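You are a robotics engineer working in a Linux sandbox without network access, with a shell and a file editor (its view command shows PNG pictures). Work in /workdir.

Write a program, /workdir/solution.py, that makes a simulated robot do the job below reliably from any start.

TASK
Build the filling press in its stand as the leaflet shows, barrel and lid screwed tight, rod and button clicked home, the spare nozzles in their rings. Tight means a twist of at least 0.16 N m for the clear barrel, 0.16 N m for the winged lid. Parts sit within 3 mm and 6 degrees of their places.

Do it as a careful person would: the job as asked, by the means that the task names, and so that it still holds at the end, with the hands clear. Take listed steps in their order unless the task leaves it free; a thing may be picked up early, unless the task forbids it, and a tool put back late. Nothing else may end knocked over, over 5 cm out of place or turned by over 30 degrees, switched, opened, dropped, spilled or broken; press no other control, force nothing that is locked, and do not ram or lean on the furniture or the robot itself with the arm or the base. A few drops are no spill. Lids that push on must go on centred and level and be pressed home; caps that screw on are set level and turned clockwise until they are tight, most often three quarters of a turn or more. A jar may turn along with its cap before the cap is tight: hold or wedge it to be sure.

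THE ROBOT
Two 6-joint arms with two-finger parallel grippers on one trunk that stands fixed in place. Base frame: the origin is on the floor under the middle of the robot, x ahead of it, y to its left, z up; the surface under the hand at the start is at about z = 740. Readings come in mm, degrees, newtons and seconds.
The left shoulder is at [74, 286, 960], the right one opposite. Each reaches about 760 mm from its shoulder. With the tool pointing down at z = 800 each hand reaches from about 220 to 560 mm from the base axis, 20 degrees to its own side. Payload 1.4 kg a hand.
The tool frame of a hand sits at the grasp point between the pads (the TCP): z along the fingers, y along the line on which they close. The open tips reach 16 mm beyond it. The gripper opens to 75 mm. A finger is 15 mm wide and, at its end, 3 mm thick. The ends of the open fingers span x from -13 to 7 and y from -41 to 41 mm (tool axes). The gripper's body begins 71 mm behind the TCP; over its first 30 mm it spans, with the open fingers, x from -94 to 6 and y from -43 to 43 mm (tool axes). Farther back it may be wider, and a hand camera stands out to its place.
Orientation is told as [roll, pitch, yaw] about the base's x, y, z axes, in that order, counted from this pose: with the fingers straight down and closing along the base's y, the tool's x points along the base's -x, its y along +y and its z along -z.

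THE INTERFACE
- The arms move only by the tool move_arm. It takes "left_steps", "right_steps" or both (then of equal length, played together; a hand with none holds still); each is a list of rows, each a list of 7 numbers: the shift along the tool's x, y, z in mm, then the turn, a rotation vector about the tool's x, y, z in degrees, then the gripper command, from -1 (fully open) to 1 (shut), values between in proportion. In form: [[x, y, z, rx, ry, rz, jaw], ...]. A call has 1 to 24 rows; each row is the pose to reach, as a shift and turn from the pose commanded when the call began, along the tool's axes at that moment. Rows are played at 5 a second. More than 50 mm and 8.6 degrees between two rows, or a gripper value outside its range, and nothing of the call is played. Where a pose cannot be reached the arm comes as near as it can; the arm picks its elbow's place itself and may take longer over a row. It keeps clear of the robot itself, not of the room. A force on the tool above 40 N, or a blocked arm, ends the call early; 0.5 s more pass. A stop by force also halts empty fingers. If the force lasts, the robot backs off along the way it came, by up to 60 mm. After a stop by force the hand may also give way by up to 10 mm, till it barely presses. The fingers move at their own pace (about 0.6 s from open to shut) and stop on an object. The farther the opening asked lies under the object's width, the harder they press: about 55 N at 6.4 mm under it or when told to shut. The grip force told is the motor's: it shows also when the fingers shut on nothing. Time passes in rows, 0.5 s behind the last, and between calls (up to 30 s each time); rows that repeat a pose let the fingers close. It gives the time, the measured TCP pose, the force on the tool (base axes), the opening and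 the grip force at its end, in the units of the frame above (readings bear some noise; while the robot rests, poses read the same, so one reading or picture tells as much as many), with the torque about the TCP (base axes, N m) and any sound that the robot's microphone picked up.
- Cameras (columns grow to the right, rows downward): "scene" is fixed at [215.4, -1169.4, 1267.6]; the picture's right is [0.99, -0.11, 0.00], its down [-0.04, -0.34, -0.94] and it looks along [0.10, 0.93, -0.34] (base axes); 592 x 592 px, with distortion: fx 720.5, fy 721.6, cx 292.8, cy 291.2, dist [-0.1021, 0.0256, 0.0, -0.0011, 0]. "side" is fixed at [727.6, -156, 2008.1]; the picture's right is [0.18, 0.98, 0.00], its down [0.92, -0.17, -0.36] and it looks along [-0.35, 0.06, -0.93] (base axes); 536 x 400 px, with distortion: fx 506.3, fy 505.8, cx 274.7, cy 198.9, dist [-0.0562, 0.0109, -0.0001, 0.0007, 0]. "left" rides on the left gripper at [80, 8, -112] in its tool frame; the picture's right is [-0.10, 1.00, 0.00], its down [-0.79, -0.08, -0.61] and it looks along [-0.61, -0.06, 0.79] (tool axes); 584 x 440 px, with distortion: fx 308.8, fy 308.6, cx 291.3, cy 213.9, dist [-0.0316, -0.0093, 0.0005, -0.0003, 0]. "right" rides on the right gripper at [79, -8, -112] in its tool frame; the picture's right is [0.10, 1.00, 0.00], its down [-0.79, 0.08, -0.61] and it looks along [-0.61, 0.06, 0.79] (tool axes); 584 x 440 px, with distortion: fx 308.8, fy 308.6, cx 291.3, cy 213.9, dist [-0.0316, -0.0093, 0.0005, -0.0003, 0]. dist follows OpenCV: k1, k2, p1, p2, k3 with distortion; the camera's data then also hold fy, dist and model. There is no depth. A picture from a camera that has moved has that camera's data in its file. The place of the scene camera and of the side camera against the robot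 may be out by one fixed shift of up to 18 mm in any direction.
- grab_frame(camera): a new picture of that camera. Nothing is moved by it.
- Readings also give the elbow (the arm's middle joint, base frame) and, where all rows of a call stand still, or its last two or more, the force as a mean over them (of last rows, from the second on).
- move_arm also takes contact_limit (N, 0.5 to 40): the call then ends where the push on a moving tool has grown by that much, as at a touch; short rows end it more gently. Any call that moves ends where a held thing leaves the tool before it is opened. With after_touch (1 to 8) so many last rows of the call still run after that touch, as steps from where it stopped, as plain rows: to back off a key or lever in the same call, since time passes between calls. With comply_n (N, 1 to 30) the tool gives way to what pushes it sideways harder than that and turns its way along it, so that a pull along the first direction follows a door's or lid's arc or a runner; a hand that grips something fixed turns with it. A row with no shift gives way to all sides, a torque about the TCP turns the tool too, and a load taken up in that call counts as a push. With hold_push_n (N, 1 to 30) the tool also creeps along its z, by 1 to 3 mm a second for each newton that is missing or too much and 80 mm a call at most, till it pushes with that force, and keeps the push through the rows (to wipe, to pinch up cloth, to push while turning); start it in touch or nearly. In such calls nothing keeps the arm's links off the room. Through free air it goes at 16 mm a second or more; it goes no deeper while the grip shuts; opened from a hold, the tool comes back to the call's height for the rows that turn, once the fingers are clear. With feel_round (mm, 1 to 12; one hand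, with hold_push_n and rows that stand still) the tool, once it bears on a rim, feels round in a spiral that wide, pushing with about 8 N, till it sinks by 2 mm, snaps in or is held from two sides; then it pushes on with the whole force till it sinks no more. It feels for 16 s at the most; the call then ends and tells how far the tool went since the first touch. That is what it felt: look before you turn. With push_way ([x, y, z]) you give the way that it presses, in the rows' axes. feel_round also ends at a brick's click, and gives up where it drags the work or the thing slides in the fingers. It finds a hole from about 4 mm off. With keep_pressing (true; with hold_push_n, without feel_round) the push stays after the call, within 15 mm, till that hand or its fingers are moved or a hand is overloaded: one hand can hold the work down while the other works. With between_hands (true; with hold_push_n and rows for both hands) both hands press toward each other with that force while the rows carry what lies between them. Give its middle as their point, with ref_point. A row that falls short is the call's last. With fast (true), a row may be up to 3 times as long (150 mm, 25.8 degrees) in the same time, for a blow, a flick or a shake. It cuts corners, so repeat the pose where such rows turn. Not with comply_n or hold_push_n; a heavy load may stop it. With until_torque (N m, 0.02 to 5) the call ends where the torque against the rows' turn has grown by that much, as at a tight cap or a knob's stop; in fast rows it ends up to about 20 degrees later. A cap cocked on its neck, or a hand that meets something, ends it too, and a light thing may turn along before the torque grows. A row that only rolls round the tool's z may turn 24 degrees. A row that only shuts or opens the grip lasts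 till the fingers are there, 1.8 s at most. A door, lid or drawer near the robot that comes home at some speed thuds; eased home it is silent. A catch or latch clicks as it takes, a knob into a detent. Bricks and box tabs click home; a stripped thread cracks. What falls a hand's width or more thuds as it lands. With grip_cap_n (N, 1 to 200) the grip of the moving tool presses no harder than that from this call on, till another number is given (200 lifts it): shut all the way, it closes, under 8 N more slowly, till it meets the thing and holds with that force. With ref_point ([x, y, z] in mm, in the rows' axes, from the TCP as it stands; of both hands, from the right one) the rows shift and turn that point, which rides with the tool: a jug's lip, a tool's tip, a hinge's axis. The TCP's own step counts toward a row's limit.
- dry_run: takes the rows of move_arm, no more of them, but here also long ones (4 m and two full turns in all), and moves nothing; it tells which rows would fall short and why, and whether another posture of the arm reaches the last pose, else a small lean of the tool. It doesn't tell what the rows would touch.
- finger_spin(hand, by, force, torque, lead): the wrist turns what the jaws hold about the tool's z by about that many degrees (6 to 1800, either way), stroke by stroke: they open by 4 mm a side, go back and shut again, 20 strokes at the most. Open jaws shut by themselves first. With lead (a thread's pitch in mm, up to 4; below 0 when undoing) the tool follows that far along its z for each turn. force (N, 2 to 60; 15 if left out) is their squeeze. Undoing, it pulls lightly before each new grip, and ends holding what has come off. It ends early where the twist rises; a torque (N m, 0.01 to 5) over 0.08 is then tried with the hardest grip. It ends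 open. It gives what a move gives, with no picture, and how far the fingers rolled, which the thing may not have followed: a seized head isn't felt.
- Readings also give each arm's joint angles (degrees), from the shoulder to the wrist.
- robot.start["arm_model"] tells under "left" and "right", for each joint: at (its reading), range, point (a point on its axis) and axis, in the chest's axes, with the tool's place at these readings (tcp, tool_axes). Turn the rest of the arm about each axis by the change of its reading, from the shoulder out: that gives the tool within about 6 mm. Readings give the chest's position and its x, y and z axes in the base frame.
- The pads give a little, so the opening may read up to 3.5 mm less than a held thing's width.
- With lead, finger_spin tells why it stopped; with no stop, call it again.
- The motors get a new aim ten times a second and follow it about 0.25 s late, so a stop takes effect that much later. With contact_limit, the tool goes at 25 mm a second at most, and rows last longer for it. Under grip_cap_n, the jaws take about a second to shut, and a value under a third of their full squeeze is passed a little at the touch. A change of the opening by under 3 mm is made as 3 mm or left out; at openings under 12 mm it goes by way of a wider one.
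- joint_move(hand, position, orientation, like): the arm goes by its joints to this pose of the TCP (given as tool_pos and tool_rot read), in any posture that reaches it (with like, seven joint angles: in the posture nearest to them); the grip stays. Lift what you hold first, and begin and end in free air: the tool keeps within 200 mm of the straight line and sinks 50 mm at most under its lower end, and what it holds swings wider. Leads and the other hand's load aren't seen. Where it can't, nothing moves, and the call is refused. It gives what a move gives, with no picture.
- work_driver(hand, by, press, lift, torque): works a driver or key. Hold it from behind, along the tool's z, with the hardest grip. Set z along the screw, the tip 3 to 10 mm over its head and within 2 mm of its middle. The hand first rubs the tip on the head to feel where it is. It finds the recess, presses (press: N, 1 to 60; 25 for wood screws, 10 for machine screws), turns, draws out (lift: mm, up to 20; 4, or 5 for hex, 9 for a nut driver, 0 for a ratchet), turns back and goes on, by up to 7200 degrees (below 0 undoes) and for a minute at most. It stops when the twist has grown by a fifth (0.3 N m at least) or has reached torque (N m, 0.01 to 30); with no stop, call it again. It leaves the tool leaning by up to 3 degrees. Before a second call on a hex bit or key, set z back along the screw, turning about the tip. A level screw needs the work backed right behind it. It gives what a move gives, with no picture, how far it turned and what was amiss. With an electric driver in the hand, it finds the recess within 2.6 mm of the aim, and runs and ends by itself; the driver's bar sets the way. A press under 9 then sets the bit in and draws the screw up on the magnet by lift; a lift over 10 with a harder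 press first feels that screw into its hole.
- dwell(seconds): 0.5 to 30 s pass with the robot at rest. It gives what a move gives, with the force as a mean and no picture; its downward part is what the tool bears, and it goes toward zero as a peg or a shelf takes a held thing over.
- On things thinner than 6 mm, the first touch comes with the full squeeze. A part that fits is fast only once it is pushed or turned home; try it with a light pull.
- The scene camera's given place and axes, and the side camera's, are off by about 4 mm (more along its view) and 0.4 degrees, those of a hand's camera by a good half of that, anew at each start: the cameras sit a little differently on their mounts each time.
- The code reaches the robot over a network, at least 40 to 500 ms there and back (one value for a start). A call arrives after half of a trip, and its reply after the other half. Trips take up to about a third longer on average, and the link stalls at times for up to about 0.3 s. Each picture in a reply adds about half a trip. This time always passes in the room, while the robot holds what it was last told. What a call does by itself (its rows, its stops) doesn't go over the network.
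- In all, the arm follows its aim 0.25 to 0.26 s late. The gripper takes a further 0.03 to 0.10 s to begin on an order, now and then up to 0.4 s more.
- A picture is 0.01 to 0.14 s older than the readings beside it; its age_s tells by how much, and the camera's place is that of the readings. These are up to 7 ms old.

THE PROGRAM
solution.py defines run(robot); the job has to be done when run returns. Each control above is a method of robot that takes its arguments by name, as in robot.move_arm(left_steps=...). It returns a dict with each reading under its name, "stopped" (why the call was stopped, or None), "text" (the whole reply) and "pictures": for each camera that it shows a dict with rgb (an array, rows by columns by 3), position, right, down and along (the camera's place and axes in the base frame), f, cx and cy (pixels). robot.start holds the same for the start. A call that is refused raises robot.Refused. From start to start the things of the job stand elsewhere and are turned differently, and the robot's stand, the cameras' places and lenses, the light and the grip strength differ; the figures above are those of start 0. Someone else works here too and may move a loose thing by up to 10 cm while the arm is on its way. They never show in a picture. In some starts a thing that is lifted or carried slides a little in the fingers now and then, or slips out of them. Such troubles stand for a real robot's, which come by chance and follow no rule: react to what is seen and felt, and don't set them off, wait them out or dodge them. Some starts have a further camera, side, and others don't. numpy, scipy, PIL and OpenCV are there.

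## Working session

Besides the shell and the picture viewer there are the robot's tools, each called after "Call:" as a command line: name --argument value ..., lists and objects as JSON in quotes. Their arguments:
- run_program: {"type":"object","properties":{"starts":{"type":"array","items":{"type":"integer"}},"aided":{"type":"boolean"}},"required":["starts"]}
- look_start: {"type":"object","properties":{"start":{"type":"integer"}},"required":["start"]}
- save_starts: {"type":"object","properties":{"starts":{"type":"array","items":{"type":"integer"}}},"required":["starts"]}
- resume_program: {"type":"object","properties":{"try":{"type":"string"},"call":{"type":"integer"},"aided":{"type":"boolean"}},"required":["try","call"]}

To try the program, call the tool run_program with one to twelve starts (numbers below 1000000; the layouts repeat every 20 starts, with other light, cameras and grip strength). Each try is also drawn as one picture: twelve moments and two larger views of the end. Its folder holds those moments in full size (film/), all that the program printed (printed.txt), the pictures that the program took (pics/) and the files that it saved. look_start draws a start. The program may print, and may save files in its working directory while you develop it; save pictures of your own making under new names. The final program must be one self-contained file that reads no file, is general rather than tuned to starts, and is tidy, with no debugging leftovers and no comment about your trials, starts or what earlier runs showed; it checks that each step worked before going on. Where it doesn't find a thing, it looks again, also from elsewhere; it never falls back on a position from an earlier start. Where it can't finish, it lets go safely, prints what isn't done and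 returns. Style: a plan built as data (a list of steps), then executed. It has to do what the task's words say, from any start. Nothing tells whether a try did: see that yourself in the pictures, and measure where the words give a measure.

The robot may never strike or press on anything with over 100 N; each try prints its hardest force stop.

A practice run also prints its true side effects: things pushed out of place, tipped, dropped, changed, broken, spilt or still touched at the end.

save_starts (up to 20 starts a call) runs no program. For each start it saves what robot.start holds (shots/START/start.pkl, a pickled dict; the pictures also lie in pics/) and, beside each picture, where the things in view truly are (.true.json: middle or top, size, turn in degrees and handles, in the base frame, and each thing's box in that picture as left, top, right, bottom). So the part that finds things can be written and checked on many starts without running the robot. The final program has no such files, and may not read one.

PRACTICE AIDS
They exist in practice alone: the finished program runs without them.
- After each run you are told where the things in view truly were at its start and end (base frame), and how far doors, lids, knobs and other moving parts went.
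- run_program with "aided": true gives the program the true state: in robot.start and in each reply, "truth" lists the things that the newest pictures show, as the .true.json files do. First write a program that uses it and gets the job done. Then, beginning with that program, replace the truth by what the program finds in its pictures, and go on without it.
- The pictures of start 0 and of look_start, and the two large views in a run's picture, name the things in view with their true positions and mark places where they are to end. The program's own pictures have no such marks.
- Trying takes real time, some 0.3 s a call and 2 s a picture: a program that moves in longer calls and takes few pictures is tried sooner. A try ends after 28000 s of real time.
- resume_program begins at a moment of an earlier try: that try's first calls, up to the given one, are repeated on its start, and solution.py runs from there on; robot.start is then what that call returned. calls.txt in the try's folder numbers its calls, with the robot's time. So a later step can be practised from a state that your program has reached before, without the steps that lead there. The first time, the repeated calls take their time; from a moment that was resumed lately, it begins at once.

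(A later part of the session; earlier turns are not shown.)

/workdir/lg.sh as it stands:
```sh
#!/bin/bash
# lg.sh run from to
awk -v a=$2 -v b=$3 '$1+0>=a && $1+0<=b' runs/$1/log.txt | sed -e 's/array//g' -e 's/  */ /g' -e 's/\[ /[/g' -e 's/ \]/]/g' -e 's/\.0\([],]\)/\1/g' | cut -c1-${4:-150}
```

```bash
cd /workdir && cat src/f_arm.py src/i_scene.py
```

```text
# ---------------------------------------------------------------- moving an arm

OPEN = 75.0
PARKED = {side: inverse(side, Pose([270, 450 * s, 1000], tool_axes(0, 0))) for side, s in SIDES.items()}


class Trouble(Exception):
    """A step did not go as it should."""


class Blocked(Trouble):
    """The arm stayed far behind its aim."""


class Arm:
    """One arm. Its aims are joint angles in the terms of its readings; its poses are the true ones."""
    LEAD = np.array([0.1, 0.45, 0.35, 0.2, 0.2, 0.2])  # how far friction keeps a moving joint behind its aim
    FRICTION = np.array([0.15, 0.45, 0.55, 0.3, 0.2, 0.25])  # the spread of that lag at rest
    ROW_TURN, ROWS = 6.0, 24

    def __init__(self, robot, side, calibration):
        self.robot, self.side, self.calibration = robot, side, calibration
        self.opening, self.load, self.heard = OPEN, None, ""
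        self.note(robot.start)
        self.aim = self.q

    def note(self, reply):
        self.q = inverse(self.side, read_pose(reply, self.side))
        self.width = reply[f"{self.side}_grip_width"]
        self.heard += str(reply.get("heard") or "")
        self.reply = reply

    @property
    def tool(self):
        return self.calibration.tool(self.side, self.q)

    @property
    def parked(self):
        return length(self.q - PARKED[self.side]) < 5

    @property
    def holding(self):
        if self.load is None or self.load.hold.loose:
            return self.load is not None and self.width > 5
        return abs(self.width - self.load.hold.width + 1) < 4

    @property
    def clicked(self):
        return "snap" in self.heard or "click" in self.heard

    def reading_for(self, tool):
        return self.calibration.reading_for(self.side, tool)

    def reaches(self, tool):
        return joint_margins(self.reading_for(tool)).min() > 1

    def take_aim(self):
        """Makes the robot's commanded pose known again; the hand must be in free air."""
        tool = forward(self.side, self.aim)
        turn = Rotation.from_matrix(tool.rot @ TOOL_DOWN).as_euler("xyz", degrees=True)
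        with contextlib.suppress(self.robot.Refused):
            self.note(self.robot.joint_move(hand=self.side, position=tool.pos.tolist(), orientation=turn.tolist(),
                                            like=np.insert(self.aim, 2, 0).tolist()))

    def between(self, first, last, pace):
        """Joint angles on the way from first to last, at most pace mm of the tool's way apart; less with the elbow nearly straight."""
        pace = min(pace, max(min(first[2], last[2]) - 10, 12))
        tools = [forward(self.side, q) for q in np.linspace(first, last, 5)]
        steps = np.array([a.step_to(b) for a, b in zip(tools, tools[1:])]).reshape(-1, 2, 3)
        count = int(np.ceil(4 * (np.linalg.norm(steps, axis=2) / [pace, self.ROW_TURN]).max()))
        return list(np.linspace(first, last, max(count, 1) + 1)[1:])

    def rows(self, aims, opening):
        steps = [forward(self.side, self.aim).inverse * forward(self.side, q) for q in aims]
        rows = [[*step.pos, *rotation_vector(step.rot), 1 - 2 * opening / OPEN] for step in steps]
        return {f"{self.side}_steps": np.array(rows).tolist()}

    def play(self, aims, pace=35.0, **options):
        aims = [q for first, last in zip([self.aim, *aims], aims) for q in self.between(first, last, pace)]
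        for part in np.array_split(aims, np.ceil(len(aims) / self.ROWS)):
            reply = self.robot.move_arm(**self.rows(part, self.opening), **options)
            self.note(reply)
            fault = reply["stopped"] or ("out of reach" in reply["text"] and "out of reach")
            self.aim = self.q if fault else part[-1]
            if fault:
                raise (Blocked if "blocked" in fault else Trouble)(f"the {self.side} arm did not get there: {fault}")

    def press(self, aims):
        """Plays aims that lie beyond what the tool bears on; the push alone may count as a block."""
        with contextlib.suppress(Blocked):
            self.play(aims)

    def may_descend(self, tool, rise, opening):
        """Whether the robot would let the hand come down to this pose: it keeps clear of its own body."""
        aims = [*np.linspace(self.aim, self.reading_for(tool.shifted(Z * rise)), 8)[1:], self.reading_for(tool)]
        return "body" not in self.robot.dry_run(**self.rows(aims, opening))["text"]

    def move_to(self, tool, pace=12.0):
        """Goes straight to the pose, ever more slowly, aiming past it by as much as friction holds the joints back."""
        start, goal = self.tool, self.reading_for(tool)
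        step = start.step_to(tool)
        count = int(1.5 * max(length(step[:3]) / pace, length(step[3:]) / 4)) + 1
        shares = 1 - np.linspace(1, 0, count + 1)[1:] ** 1.7
        lead = self.LEAD * np.clip((goal - self.q) / 0.15, -1, 1)
        self.play([self.reading_for(start.moved(step * share)) + lead for share in shares] + [goal + lead])

    def settle_at(self, tool, tolerance=1.0):
        for share in (1, 1, 1.5, 2.5, 2.5):
            self.move_to(tool)
            if length(self.tool.pos - tool.pos) < tolerance * share:
                break

    def torque_map(self, q, point):
        """The matrix that gives the joint torques for a force at the point and a torque."""
        _, points, axes = arm_chain(self.side, q + self.calibration.joint_error(self.side, q))
        return np.c_[np.cross(axes, point - points) / 1000, axes]

    def pressing_aim(self, tool, point, force):
        """The aim at which the soft joints make the tool, held at this pose, exert the force at the point."""
        q = self.reading_for(tool)
        return q + (1 / JOINT_STIFFNESS + self.calibration.sag(self.side)) * (self.torque_map(q, point)[:, :3] @ force)

    def drift(self, tool, point):
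        """How far the tool strays sideways for each newton of a downward push that meets nothing."""
        return length((self.calibration.tool(self.side, self.pressing_aim(tool, point, -Z)).pos - tool.pos)[:2])

    def exerted(self, point, expected=np.zeros(3)):
        """The likeliest force at the point, and torque about it, that explain the joints' lag behind their aims."""
        torques = self.torque_map(self.q, point)
        expected, spread = np.r_[expected, 0, 0, 0], np.diag(np.square([2, 2, 3, 0.15, 0.15, 1]))
        friction = np.diag(np.square(self.FRICTION * JOINT_STIFFNESS))
        surplus = JOINT_STIFFNESS * (self.aim - self.q) - torques @ expected
        return expected + spread @ torques.T @ np.linalg.solve(torques @ spread @ torques.T + friction, surplus)

    def loaded_tool(self):
        """The tool's pose while it presses on something."""
        bent = self.calibration.sag(self.side) * JOINT_STIFFNESS * (self.aim - self.q)
        return self.calibration.tool(self.side, self.q - bent)

    def open_to(self, opening):
        self.opening = min(opening, OPEN)
        for _ in range(3):
            self.play([self.aim] * 2)
            if self.width > self.opening - 4:
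                break

    def grip(self, force):
        self.opening = 0.0
        for _ in range(3):
            self.play([self.q] * 3, grip_cap_n=force)
            if self.reply[f"{self.side}_grip_force"] > 12:
                break

    def look(self):
        self.note(self.robot.dwell(seconds=0.5))
        picture = self.robot.grab_frame(camera=self.side)["pictures"][self.side]
        camera = self.calibration.camera(self.side, self.q)[0]
        held = [(self.load.thing.shape, self.tool * self.load.pose)] if self.load else []
        return View(picture, self.side, self.q, camera, gripper_shapes(self.tool, self.width) + held)


# ---------------------------------------------------------------- looking at the table

# Poses of the left hand for looking over the table (x, y, z, heading, tilt, roll); the right hand's are their mirror images.
SURVEY = [(310, 240, 990, 0, 0, 0), (400, 240, 980, -10, 12, 0), (470, 210, 960, -10, 30, 20), (400, 290, 950, -45, 30, 0),
          (280, 320, 980, -85, 0, 0), (280, 120, 980, -100, 10, 0), (320, 50, 970, 0, 8, 0), (420, 40, 960, -10, 20, -30),
          (470, 20, 960, -5, 40, 25), (370, 60, 1000, 25, 28, 0), (280, 140, 970, 60, 5, 0), (360, 200, 1080, -15, 45, -35)]
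TABLE_MIDDLE = np.array([400, 35, TABLE])
GOOD_MATCH, FAINT_MATCH = 0.55, 0.38  # a faint match counts only where other views bear it out
# How the press stands, in the stand's frame, when one side of its ring has climbed onto the pocket's rim.
LEANS = [Pose().turned_about(np.array([POCKET_X, 0, POCKET_FLOOR]), rotation(axis * 8.5)).shifted(Z * 4 + np.cross(Z, axis) * 2)
         for axis in (turn_z(angle)[:, 0] for angle in range(0, 360, 15))]


class Scene:
    """The arms, and what their cameras have shown of the things on the table."""

    def __init__(self, robot):
        self.things, self.calibration = kit(), Calibration(robot.start)
        self.arms = {side: Arm(robot, side, self.calibration) for side in SIDES}
        self.space = Space(self.things, self.arms)
        self.stand, self.overview, self.brightness = self.things["stand"], [], 0.0
        self.seated, self.brought = {}, {}  # in the stand's frame: the parts that are in their holes, and that were let go there
        self.lean = None                    # and how the press is moved if it leans

    def park(self, arm):
        if not arm.parked:
            arm.play(route(arm, PARKED[arm.side], self.space.obstacles(arm)), pace=45)

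    def make_way(self, arm):
        for other in self.arms.values():
            if other is not arm:
                self.park(other)

    def travel(self, arm, tool):
        self.make_way(arm)
        arm.play(route(arm, arm.reading_for(tool), self.space.obstacles(arm)))

    def look_at_close(self, arm, tool):
        """A picture from the pose in which fine work is to begin."""
        self.travel(arm, tool)
        arm.take_aim()
        return arm.look()

    def look_from(self, places):
        """A picture from each pair of side and tool pose that is in reach and clear of the things."""
        views = []
        for side, tool in places:
            arm = self.arms[side]
            tools = stack([tool.shifted(Z * up) for up in (0, 30, 60)])
            fine = clearance(tools, hand_balls(OPEN, arm.load), self.space.obstacles(arm)) > 30
            fine &= arm.reaches(tool)
            if fine.any():
                arm.opening = arm.opening if arm.load else OPEN
                self.travel(arm, tool.shifted(Z * 30 * fine.argmax()))
                views.append(arm.look())
        return views

    def survey(self):
        """Photographs the table, works out where the arms truly are and finds all the things."""
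        for arm in self.arms.values():
            arm.aim = PARKED[arm.side]
            arm.take_aim()
        views = self.overview = self.look_from([
            (side, Pose([x, TABLE_MIDDLE[1] + s * y, z], tool_axes(s * heading, tilt) @ turn_z(s * roll)))
            for side, s in SIDES.items() for x, y, z, heading, tilt, roll in SURVEY])
        log("survey", len(views), survey=views)
        points = self.calibration.adjust_to_pictures(views)
        points = views[0].camera.inverse(points)
        self.brightness = table_brightness(TABLE_MIDDLE, 120, views)
        marks, things = {}, list(self.things.values())
        for group, lifts in ((things[:4], range(-6, 3)), (things[4:], (-1, 0, 1))):
            marks.update(self.find_landmarks(group, views, lifts))
            self.calibration.adjust_to_landmarks()
            self.calibration.update(views)
            for thing, mark in marks.items():
                thing.pose = mark.pose
            self.space.leaflets = leaning_sheets(views[0].camera(points))
        for thing in things:
            if not thing.pose:
                self.locate(thing, TABLE_MIDDLE)
        self.space.note_table()
        for view in views:
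            view.forget_picture()

    def find_landmarks(self, things, views, lifts):
        edge_map, marks = EdgeMap(views), {}
        for thing in things:
            seen = self.find(thing, views, edge_map, lifts, 0.65)
            if seen and thing.shape is not ROD:
                marks[thing] = self.calibration.add_landmark(thing.shape, thing.pose, seen, best_views(seen.pos, views))
        return marks

    def blockers(self, thing, pose):
        """The things that may hide parts of this one; what has been fitted is looked at through the barrel."""
        own = (thing, *self.seated) if thing is self.stand else (thing,)
        others = [t for t in self.things.values() if t.pose and t not in own and not (t.shape.clear and thing in self.brought)]
        return [(t.shape, t.pose) for t in others if length(t.pose.pos - pose.pos) < 260]

    def outer_shape(self, thing, without=None):
        """The stand is seen together with the parts that are in it."""
        if thing is not self.stand:
            return thing.shape
        return Group([(STAND, Pose())] + [(t.shape, self.place(t)) for t in self.seated if t.pose and t is not without])

    def place(self, thing):
        """Where a seated part is in the stand's frame."""
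        seat = self.seated[thing]
        return self.lean * seat if self.lean and seat.pos[0] == POCKET_X else seat

    def trial_poses(self, thing, edge_map, lifts):
        """Free places on the table where the thing seems to be."""
        count = 4 if thing.shape.radius > 80 else 25
        trials = [pose for lean in thing.leans for pose in edge_map.candidates(thing.shape, rest_poses(thing, lean), count, lifts)]
        others = [t for t in self.things.values() if t.pose and t is not thing and t not in self.seated]
        taken = self.space.leaflets + [hull for t in others for hull in self.space.room(t)]
        return [pose for pose in trials if all(hull.distance(pose(thing.shape.centre) * [1, 1, 0] + Z * TABLE) > 3 for hull in taken)]

    def perches(self, thing):
        """Poses off the table in which the thing may be: the rod in the block, and any part about its seat."""
        feet, block = [], self.things["block"].pose
        if thing.shape is ROD and block:
            feet += [block * Pose(ROD_HOLE * [end, 1, 1]) for end in (1, -1)]
        if thing in self.brought:
            feet += [self.stand.pose * self.brought[thing].shifted(Z * up) for up in (0, 6, 12)]
        leans = [np.eye(3)] + [rotation(turn_z(a)[:, 0] * 6) for a in range(0, 360, 45)]
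        return [foot * Pose(Z * 14, lean) * Pose(-Z * 14) for foot in feet for lean in leans]

    def agreement(self, thing, pose, views, lean_leeway):
        """How well the views show the thing at about this pose, and the pose that fits them best."""
        shape, near, blockers = self.outer_shape(thing), best_views(pose(thing.shape.centre), views, 8), self.blockers(thing, pose)
        over_floor = not thing.colour and table_brightness(pose(shape.centre), 35, near) < 0.33 * self.brightness
        if len(near) < 2 or over_floor or not has_colour(thing, pose, near, blockers):
            return 0.0, pose
        leeway = (4, 4, 3, lean_leeway, lean_leeway, 4)
        fit = fit_shape(shape, pose, near, leeway, blockers=blockers)
        if thing.colour and fit.match < 0.7:  # it may have caught on the wrong edges
            shifts = np.concatenate([grid(9, 1.5) + Z * up for up in range(-4, 5, 2)])
            scores = sum(shift_scores(shape, fit.pose, view, shifts, blockers, most=60) for view in near)
            again = fit_shape(shape, fit.pose.shifted(shifts[scores.argmax()]), near, leeway, blockers=blockers)
            fit = again if again.match > fit.match else fit
        if fit.match < 0.4:
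            return fit.match, fit.pose
        singles = [fit_shape(shape, fit.pose, [view], (1, 1, 1, 0.2, 0.2, 1), blockers=blockers, reach=3) for view in near]
        return sum(f.match * f.count for f in singles) / max(sum(f.count for f in singles), 1), fit.pose

    def find(self, thing, views, edge_map, lifts, least):
        """Notes where the thing rests, if the views show it well enough, and gives the pose that it seems to have in them."""
        best, seen, all_ = least, None, []
        for on_table, poses in ((True, self.trial_poses(thing, edge_map, lifts)), (False, self.perches(thing))):
            for pose in poses:
                match, pose = self.agreement(thing, pose, views, 0.3 if on_table else 3)
                if on_table:
                    match -= 0.04 * (abs(angle_between(pose.axis, Z) - thing.leans[0]) > 5) + 0.15 * (thing.shape is ROD)
                if self.space.known_table:
                    match -= max(self.space.known_table.distance(pose(thing.shape.centre) * [1, 1, 0] + Z * 600), 0) / 1500
                match += 0.08 * thing.shape.clear
                all_.append(match)
                if match > best:
                    best, seen, found = match, pose, settled(thing, pose) if on_table else pose
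        if seen:
            thing.note_found(found)
        log("  find", thing.name, np.sort(all_)[::-1][:3], seen and (thing.pose(thing.shape.centre), round(angle_between(seen.axis, Z))), SPY.tr(thing.name))
        return seen

    def locate(self, thing, point):
        """Looks for a thing that is not where it was: first round that point, then over the whole table."""
        for chosen, least in ((best_views(point * [1, 1, 0] + Z * TABLE, self.overview, 6), 0.68), (self.overview, 0.52)):
            views = self.look_from([(v.side, self.calibration.tool(v.side, v.q)) for v in self.overview if v in chosen])
            log("  locate", thing.name, len(views), survey=views)
            if self.find(thing, views, EdgeMap(views), (-1, 0, 1), least):
                self.space.note_table()
                return
        raise Trouble(f"the {thing.name} is nowhere to be seen")

    # ------------------------------------------------------------ measuring from close by

    def measure(self, thing, view, least, without=None, turn=6):
        """The pose of a thing at rest as this view shows it, or None if it isn't about where it was."""
        shape, middle = self.outer_shape(thing, without), thing.pose(thing.shape.centre)
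        blockers = self.blockers(thing, thing.pose) + ([(without.shape, without.pose)] if without else [])

        def search(pose, leeway, most_turn):
            step = 200 / thing.shape.radius
            turns = np.arange(-(most_turn // step), most_turn // step + 1) * step
            poses = [pose.turned_about(middle, turn_z(angle)) for angle in turns]
            return search_shape(shape, poses, view, (*leeway, 0.2, 0.2, 3), blockers=blockers)

        fit = first = search(thing.pose, (3, 3, 1.8), turn)
        if fit.match < 0.7:
            wider = search(search(thing.pose, (6, 6, 4), turn + 12).pose, (3, 3, 1.8), 0)
            fit = wider if wider.match > fit.match + 0.04 else fit
        log("  measure", thing.name, round(fit.match, 2), fit.count, thing.pose.step_to(fit.pose), round(first.match, 2), view=view, items=[(shape, fit.pose)])
        if fit.match < least or fit.count < 40:
            return None
        thing.pose = thing.pose.moved(thing.pose.step_to(fit.pose) * [1, 1, 0, 0, 0, 1])
        return fit.pose

    def shows_stand(self, view):
        return len(shown_edges(STAND, self.stand.pose, view)) > 250

    def glance_at_stand(self, view):
        """A view of the stand from the nearest pose that shows it well; the hand then goes back to where it was."""
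        arm, trial = self.arms[view.side], copy.copy(view)
        aim, tool, obstacles = arm.aim, arm.tool, self.space.obstacles(arm)
        ahead = np.cross(tool.rot[:, 1], Z)
        for dip, back in sorted(itertools.product((0, 10, 20, 30), (0, 40, 80, 120, 160)), key=lambda pair: pair[0] + pair[1] / 4):
            pose = tool.moved(np.r_[Z * 15 - ahead * back, tool.rot[:, 1] * dip])
            trial.move_to(pose * self.calibration.mount(arm.side))
            if (arm.reaches(pose) and len(shown_edges(STAND, self.stand.pose, trial)) > 400
                    and clearance(stack([pose]), hand_balls(arm.width, arm.load), obstacles)[0] > 12):
                self.travel(arm, pose)
                view = arm.look()
                arm.play(route(arm, aim, obstacles))
                log("  glance", dip, back)
                break
        return view

    def press_moved(self, view, moves, without=None):
        """How the press is moved in the stand's frame, if the view shows it better after one of these moves than in its pocket."""
        press = Group([(t.shape, seat) for t, seat in self.seated.items() if seat.pos[0] == POCKET_X and t is not without])
        rest = Group([(STAND, Pose())] + [(t.shape, seat) for t, seat in self.seated.items() if seat.pos[0] != POCKET_X])
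        stand = search_shape(rest, [self.stand.pose], view, (3, 3, 1.8, 0.2, 0.2, 3), blockers=self.blockers(self.stand, self.stand.pose)).pose
        stayed, moved = (search_shape(press, [stand * move for move in choice], view, (1, 1, 1, 0.7, 0.7, 0.5), blockers=[(STAND, stand)])
                         for choice in ([Pose()], moves))
        log("  moved?", round(stayed.match, 2), stayed.count, round(moved.match, 2), moved.count, view=view, items=[(press, moved.pose)]) if moved.match > stayed.match - 0.03 else None
        return stand.inverse * moved.pose if moved.match > max(0.55, stayed.match + 0.05) else None

    def measure_stand(self, view, without=None, may_lean=False):
        """The stand's pose as this view shows it. Where that shows too little, a second view tells how far off it is."""
        whole = view if self.shows_stand(view) else self.glance_at_stand(view)
        self.lean = self.press_moved(whole, LEANS, without) if self.things["barrel"] in self.seated else None
        if self.lean and not may_lean:
            raise Trouble("the press leans in its pocket")
        pose = self.measure(self.stand, whole, FAINT_MATCH if self.stand.confirmed else 0.5, without, turn=0)
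        self.stand.confirmed = False
        if not pose:
            self.locate(self.stand, self.stand.pose.pos)
        for thing, seat in self.seated.items():
            thing.pose = thing.pose and self.stand.pose * seat
        if not pose:
            raise Trouble("the stand was not seen where it had been")
        if whole is view:
            return pose
        shape = self.outer_shape(self.stand, without)
        sight = turn_onto(Z, pose([POCKET_X, 0, 120]) - view.camera.pos)
        fit = search_shape(shape, [pose], view, (1.2, 1.2, 0.1, 0.01, 0.01, 0.01), sight, self.blockers(self.stand, pose))
        log("  refined", round(fit.match, 2), fit.count, pose.step_to(fit.pose)[:3], view=view, items=[(shape, fit.pose)])
        return fit.pose if fit.match > 0.65 and fit.count > 80 else pose

    def measure_load(self, arm, view):
        """Finds the part between the fingers, where it may have slid or turned."""
        load, tool = arm.load, arm.tool
        if not arm.holding:
            raise Trouble(f"the {load.thing.name} is not in the fingers as it should be")
        if load.hold.loose:
            return
        shape, gripped, leeway = load.thing.shape, tool * load.gripped, (1.5, 1, 1.5, 0.5, 2, 1)
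        fit = first = search_shape(shape, [gripped], view, leeway, tool.rot)
        slid = search_shape(shape, [gripped.shifted(-Z * far) for far in range(0, 16, 3)], view, (0.6, *leeway[1:]), tool.rot)
        log("   slid?", round(slid.match, 2), round(first.match, 2), gripped.step_to(slid.pose)) if length(slid.pose.pos - first.pose.pos) > 2 else None
        if slid.match > fit.match + 0.05:
            fit = slid
        if fit.match < 0.68:
            turned = [gripped.turned_about(tool(GRIP_POINT), rotation(tool.rot[:, 1] * turn)) for turn in range(-30, 31, 3)]
            wider = search_shape(shape, turned, view, (5, 1, 5, 1, 3, 1.5), tool.rot)
            log("   wider", round(wider.match, 2), round(fit.match, 2), load.pose.step_to(tool.inverse * wider.pose))
            fit = wider if wider.match > max(fit.match + 0.12, 0.6) else fit
        log("  in hand", round(fit.match, 2), fit.count, load.gripped.step_to(tool.inverse * fit.pose), view=view, items=[(shape, fit.pose)])
        if fit.match > 0.4:
            load.pose = tool.inverse * fit.pose
            load.gripped = load.gripped if fit is first else load.pose
```

```bash
cd /workdir && ./lg.sh 058_start84 132 240 200; ./lg.sh 058_start45 502 579 170; sed -n 150,172p runs/058_start84/calls.txt | cut -c1-200
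```

```text
132 measure stand 0.87 397 [0.32 0.11 -0.27 -0.07 0.17 -0.05] 0.87
132 check pink nozzle 0.87 108 [-0.42 -0.42 0.08 0.58 0.03 -0.21]
132 truth ([662, -23, 779], [760, 798], -46, 0)
132 ===== set_in ring
132 drag ring right [727.76 -95.9 765.61] 45 [-61.28 -51.42 0.]
137 measure ring 0.98 378 [5.68 0.93 -0.87 0.02 0.16 -0.24] 0.98
140 dragged [4.31 1.37 0.26] [-65.68 -44.86 -11.18] ([768, -90, 747], [740, 755], 1, 0)
161 locate ring 6
161 find ring [0.79 0.26 0.] (([728.29, -113.78, 765.]), 90) ([746, -120, 765], [727, 803], -45, 90)
161 take ring right tilt -38 15 False [733.5 -108.39 765.] None
165 measure ring 0.85 418 [6.07 1.88 -1.24 0.05 0.13 0.37] 0.85
168 >> stopped in row 8 (right hand): the force on the tool passed its limit at 40 N (the readings are from after the stop); the commanded pose is now the measured one
168 TROUBLE the right arm did not get there: stopped in row 8 (right hand): the force on the tool passed its limit at 40 N (the readings are from after the stop); the commanded pose is now the measure
173 take ring right tilt -38 15 False [739.56 -106.51 765.] None
177 measure ring 0.91 399 [-1.13 0.52 0.55 0.01 0.05 0.05] 0.91
180 grip [-0.86 -0.42 0.16] [0.12 -1.77 0.48] 50.7
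183 let down [484.73 -41.19 760.58] 35 lean 4
211 locate ring 6
211 find ring [0.96 0.76 0.33] (([501.5, -50.3, 747.5]), 0) ([519, -54, 747], [740, 755], 69, 0)
211 take ring left tilt 45 7.5 False [501.5 -50.3 740.] to goal
217 measure ring 0.99 346 [1.02 -1.27 0.27 -0.14 0.28 0.13] 0.99
221 grip [-0.02 -0.24 1.21] [-0.38 -1.53 0.87] 48.9
224 in hand 0.93 245 [0.26 0.23 -0.1 0.22 0.33 -0.21]
228 in hand 0.85 245 [0.3 0.3 0.01 0.13 0.48 -0.23]
228 measure stand 0.82 521 [0.07 -2.32 -1.94 -0.17 0.24 -0.27] 0.82
232 over at [-0.6 -0.8 10.9] lean [-0.3 -0.1] yaw -0.1 F [0.1 -0.3 -0.1]
233 touch at [0.3 -0.2 2.8] lean [0.1 -0.2] yaw -0.1 F [0.9 -0.6 -1.6]
234 down at [2.4 0.1 0.4] lean [0.3 -0.3] yaw -0.2 F [-0.6 0.4 -2.3]
239 measure stand 0.78 432 [-0.25 -1.79 -1.08 -0.15 0.11 -0.16] 0.78
239 check ring 0.93 274 [-0.83 0.01 -0.06 -0. 0.51 -0.07]
239 truth ([670, 78, 791], [784, 799], 85, 0)
239 ===== set_in yellow nozzle
239 take yellow nozzle left tilt 45 26.5 False [366.41 377.87 740.] to goal
502 measure stand 0.82 626 [-0.11 -1.47 -0.19 0.12 0.08 -0.13] 0.82
502 check piston 0.68 270 [-0.2 0.08 0.08 0.09 -0.11 0.08]
502 truth ([576, 25, 812], [801, 824], 7, 0)
502 ===== click_home rod
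502 take rod left tilt 45 80 False [385.05 96.79 743.24] to goal
507 measure rod 0.85 141 [0.8 -2.75 0.91 -0.1 0.03 4.01] 0.85
511 grip [-0.81 0.62 -0.15] [-0.42 0.62 -0.17] 10.7
514 in hand 0.87 170 [-1.12 -0.31 1.56 -0.09 1.3 0.36]
518 in hand 0.89 171 [-0.96 -0.56 1.31 -0.08 2.06 0.35]
522 glance 10 40
522 measure stand 0.8 603 [-0.94 0.71 0.51 -0.17 0.19 0.39] 0.8
522 refined 0.72 104 [0.43 0.28 0.22]
531 over at [-1.4 -3.1 10.9] lean [-0.7 0.4] yaw 0.1 F [-0.2 0.3 1.1]
532 touch at [0.2 -0.7 8.2] lean [-0.2 0.2] yaw 0.1 F [1.5 -0.5 -2.]
533 rocked at [1.6 -0.8 8.7] lean [-0.2 -0.5] yaw -0.0 F [0.4 -0.3 -3.6]
534 rocked at [2.8 1.7 9.] lean [0.2 -0.9] yaw 0.2 F [-0.2 -0. -3.2]
535 rocked at [-2.1 -4.7 -1.7] lean [-1.5 0.] yaw 0.0 F [-0.5 -0.3 -1.8]
536 down at [-0.2 -5.2 -2.1] lean [-0.2 -0.5] yaw -0.2 F [-0.1 -0.2 -2.9]
537 6 N at [0.7 4.5 -3.1] lean [0. 0.1] yaw 0.0 F [-0.1 -0. -3.]
538 10 N at [1.4 4.6 -2.6] lean [0.1 -0.] yaw 0.2 F [0.2 -0.1 -3.2]
539 14 N at [1.3 5.6 -3.] lean [0.1 -0.1] yaw 0.3 F [0.2 0.2 -3.]
540 17 N at [1.5 5.8 -2.8] lean [0.2 -0.1] yaw 0.4 F [0.2 -0. -3.1]
541 20 N at [2.4 4.9 -3.] lean [-0.2 -0.] yaw 0.8 F [-0.2 0.1 -2.9]
542 24 N at [2.5 4.8 -3.1] lean [0.1 0.1] yaw 0.9 F [-0. -0.1 -3.]
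544 TROUBLE the rod does not click
552 wider 0.81 0.57 [-9.24 0.46 9.04 -0.18 -8.07 0.28]
552 in hand 0.81 170 [-10.2 -0.09 10.35 -0.29 -6.01 0.62]
556 glance 10 40
556 measure stand 0.8 639 [0.06 -0.12 0.56 -0.34 0.15 -0.05] 0.8
556 refined 0.72 119 [0.2 -0.39 0.39]
565 over at [-0.2 -2.3 13.6] lean [-0.4 0.2] yaw 0.1 F [0.1 0.4 0.9]
566 touch at [0.4 0.3 7.7] lean [0.2 -0.1] yaw 0.1 F [0.7 -0.2 -1.7]
567 rocked at [1.9 -0.5 7.3] lean [-0.3 -0.6] yaw -0.2 F [0.1 -0.3 -3.3]
569 rocked at [1.7 -0.6 6.9] lean [-0.3 -0.2] yaw 0.0 F [0.3 -0.2 -3.2]
570 rocked at [3.8 2.8 -2.] lean [-0.1 -0.3] yaw 0.2 F [-1.1 0.8 -0.9]
571 down at [4. 2.8 -2.2] lean [-0.2 0.] yaw 0.2 F [-0.1 -0.4 -2.9]
572 6 N at [-3.4 -3.4 -3.1] lean [0.1 -0.1] yaw 0.2 F [0.1 -0.1 -3.]
573 10 N at [-2.5 -4. -3.6] lean [0.1 -0.1] yaw 0.3 F [-0. -0.2 -2.9]
574 >> heard: snap
574 14 N at [-2.4 -4.1 -4.4] lean [0.3 -0.2] yaw 0.4 F [0.2 -0. -2.7]
579 measure stand 0.77 465 [-0.4 -1.07 0.61 -0.38 0.22 0.] 0.77
579 check rod 0.81 154 [0.03 0.38 -0.94 0.19 0.55 3.86]
579 truth ([577, 26, 867], [813, 921], -101, 0)
579 ===== screw_tight lid
150 250.3 s move_arm
151 251.3 s dwell
152 251.3 s grab_frame
153 253.5 s move_arm
154 254.6 s dwell
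155 254.6 s grab_frame
156 256.5 s move_arm
157 257.6 s dwell
158 257.6 s grab_frame
159 261.2 s move_arm
160 262.2 s dwell
161 262.3 s grab_frame
162 271.7 s move_arm
163 272.5 s joint_move
164 273.5 s dwell
165 273.6 s grab_frame
166 274.6 s move_arm
167 276.0 s move_arm
168 278.2 s move_arm
169 279.0 s joint_move
170 279.9 s move_arm
171 280.9 s move_arm
172 281.9 s move_arm
```

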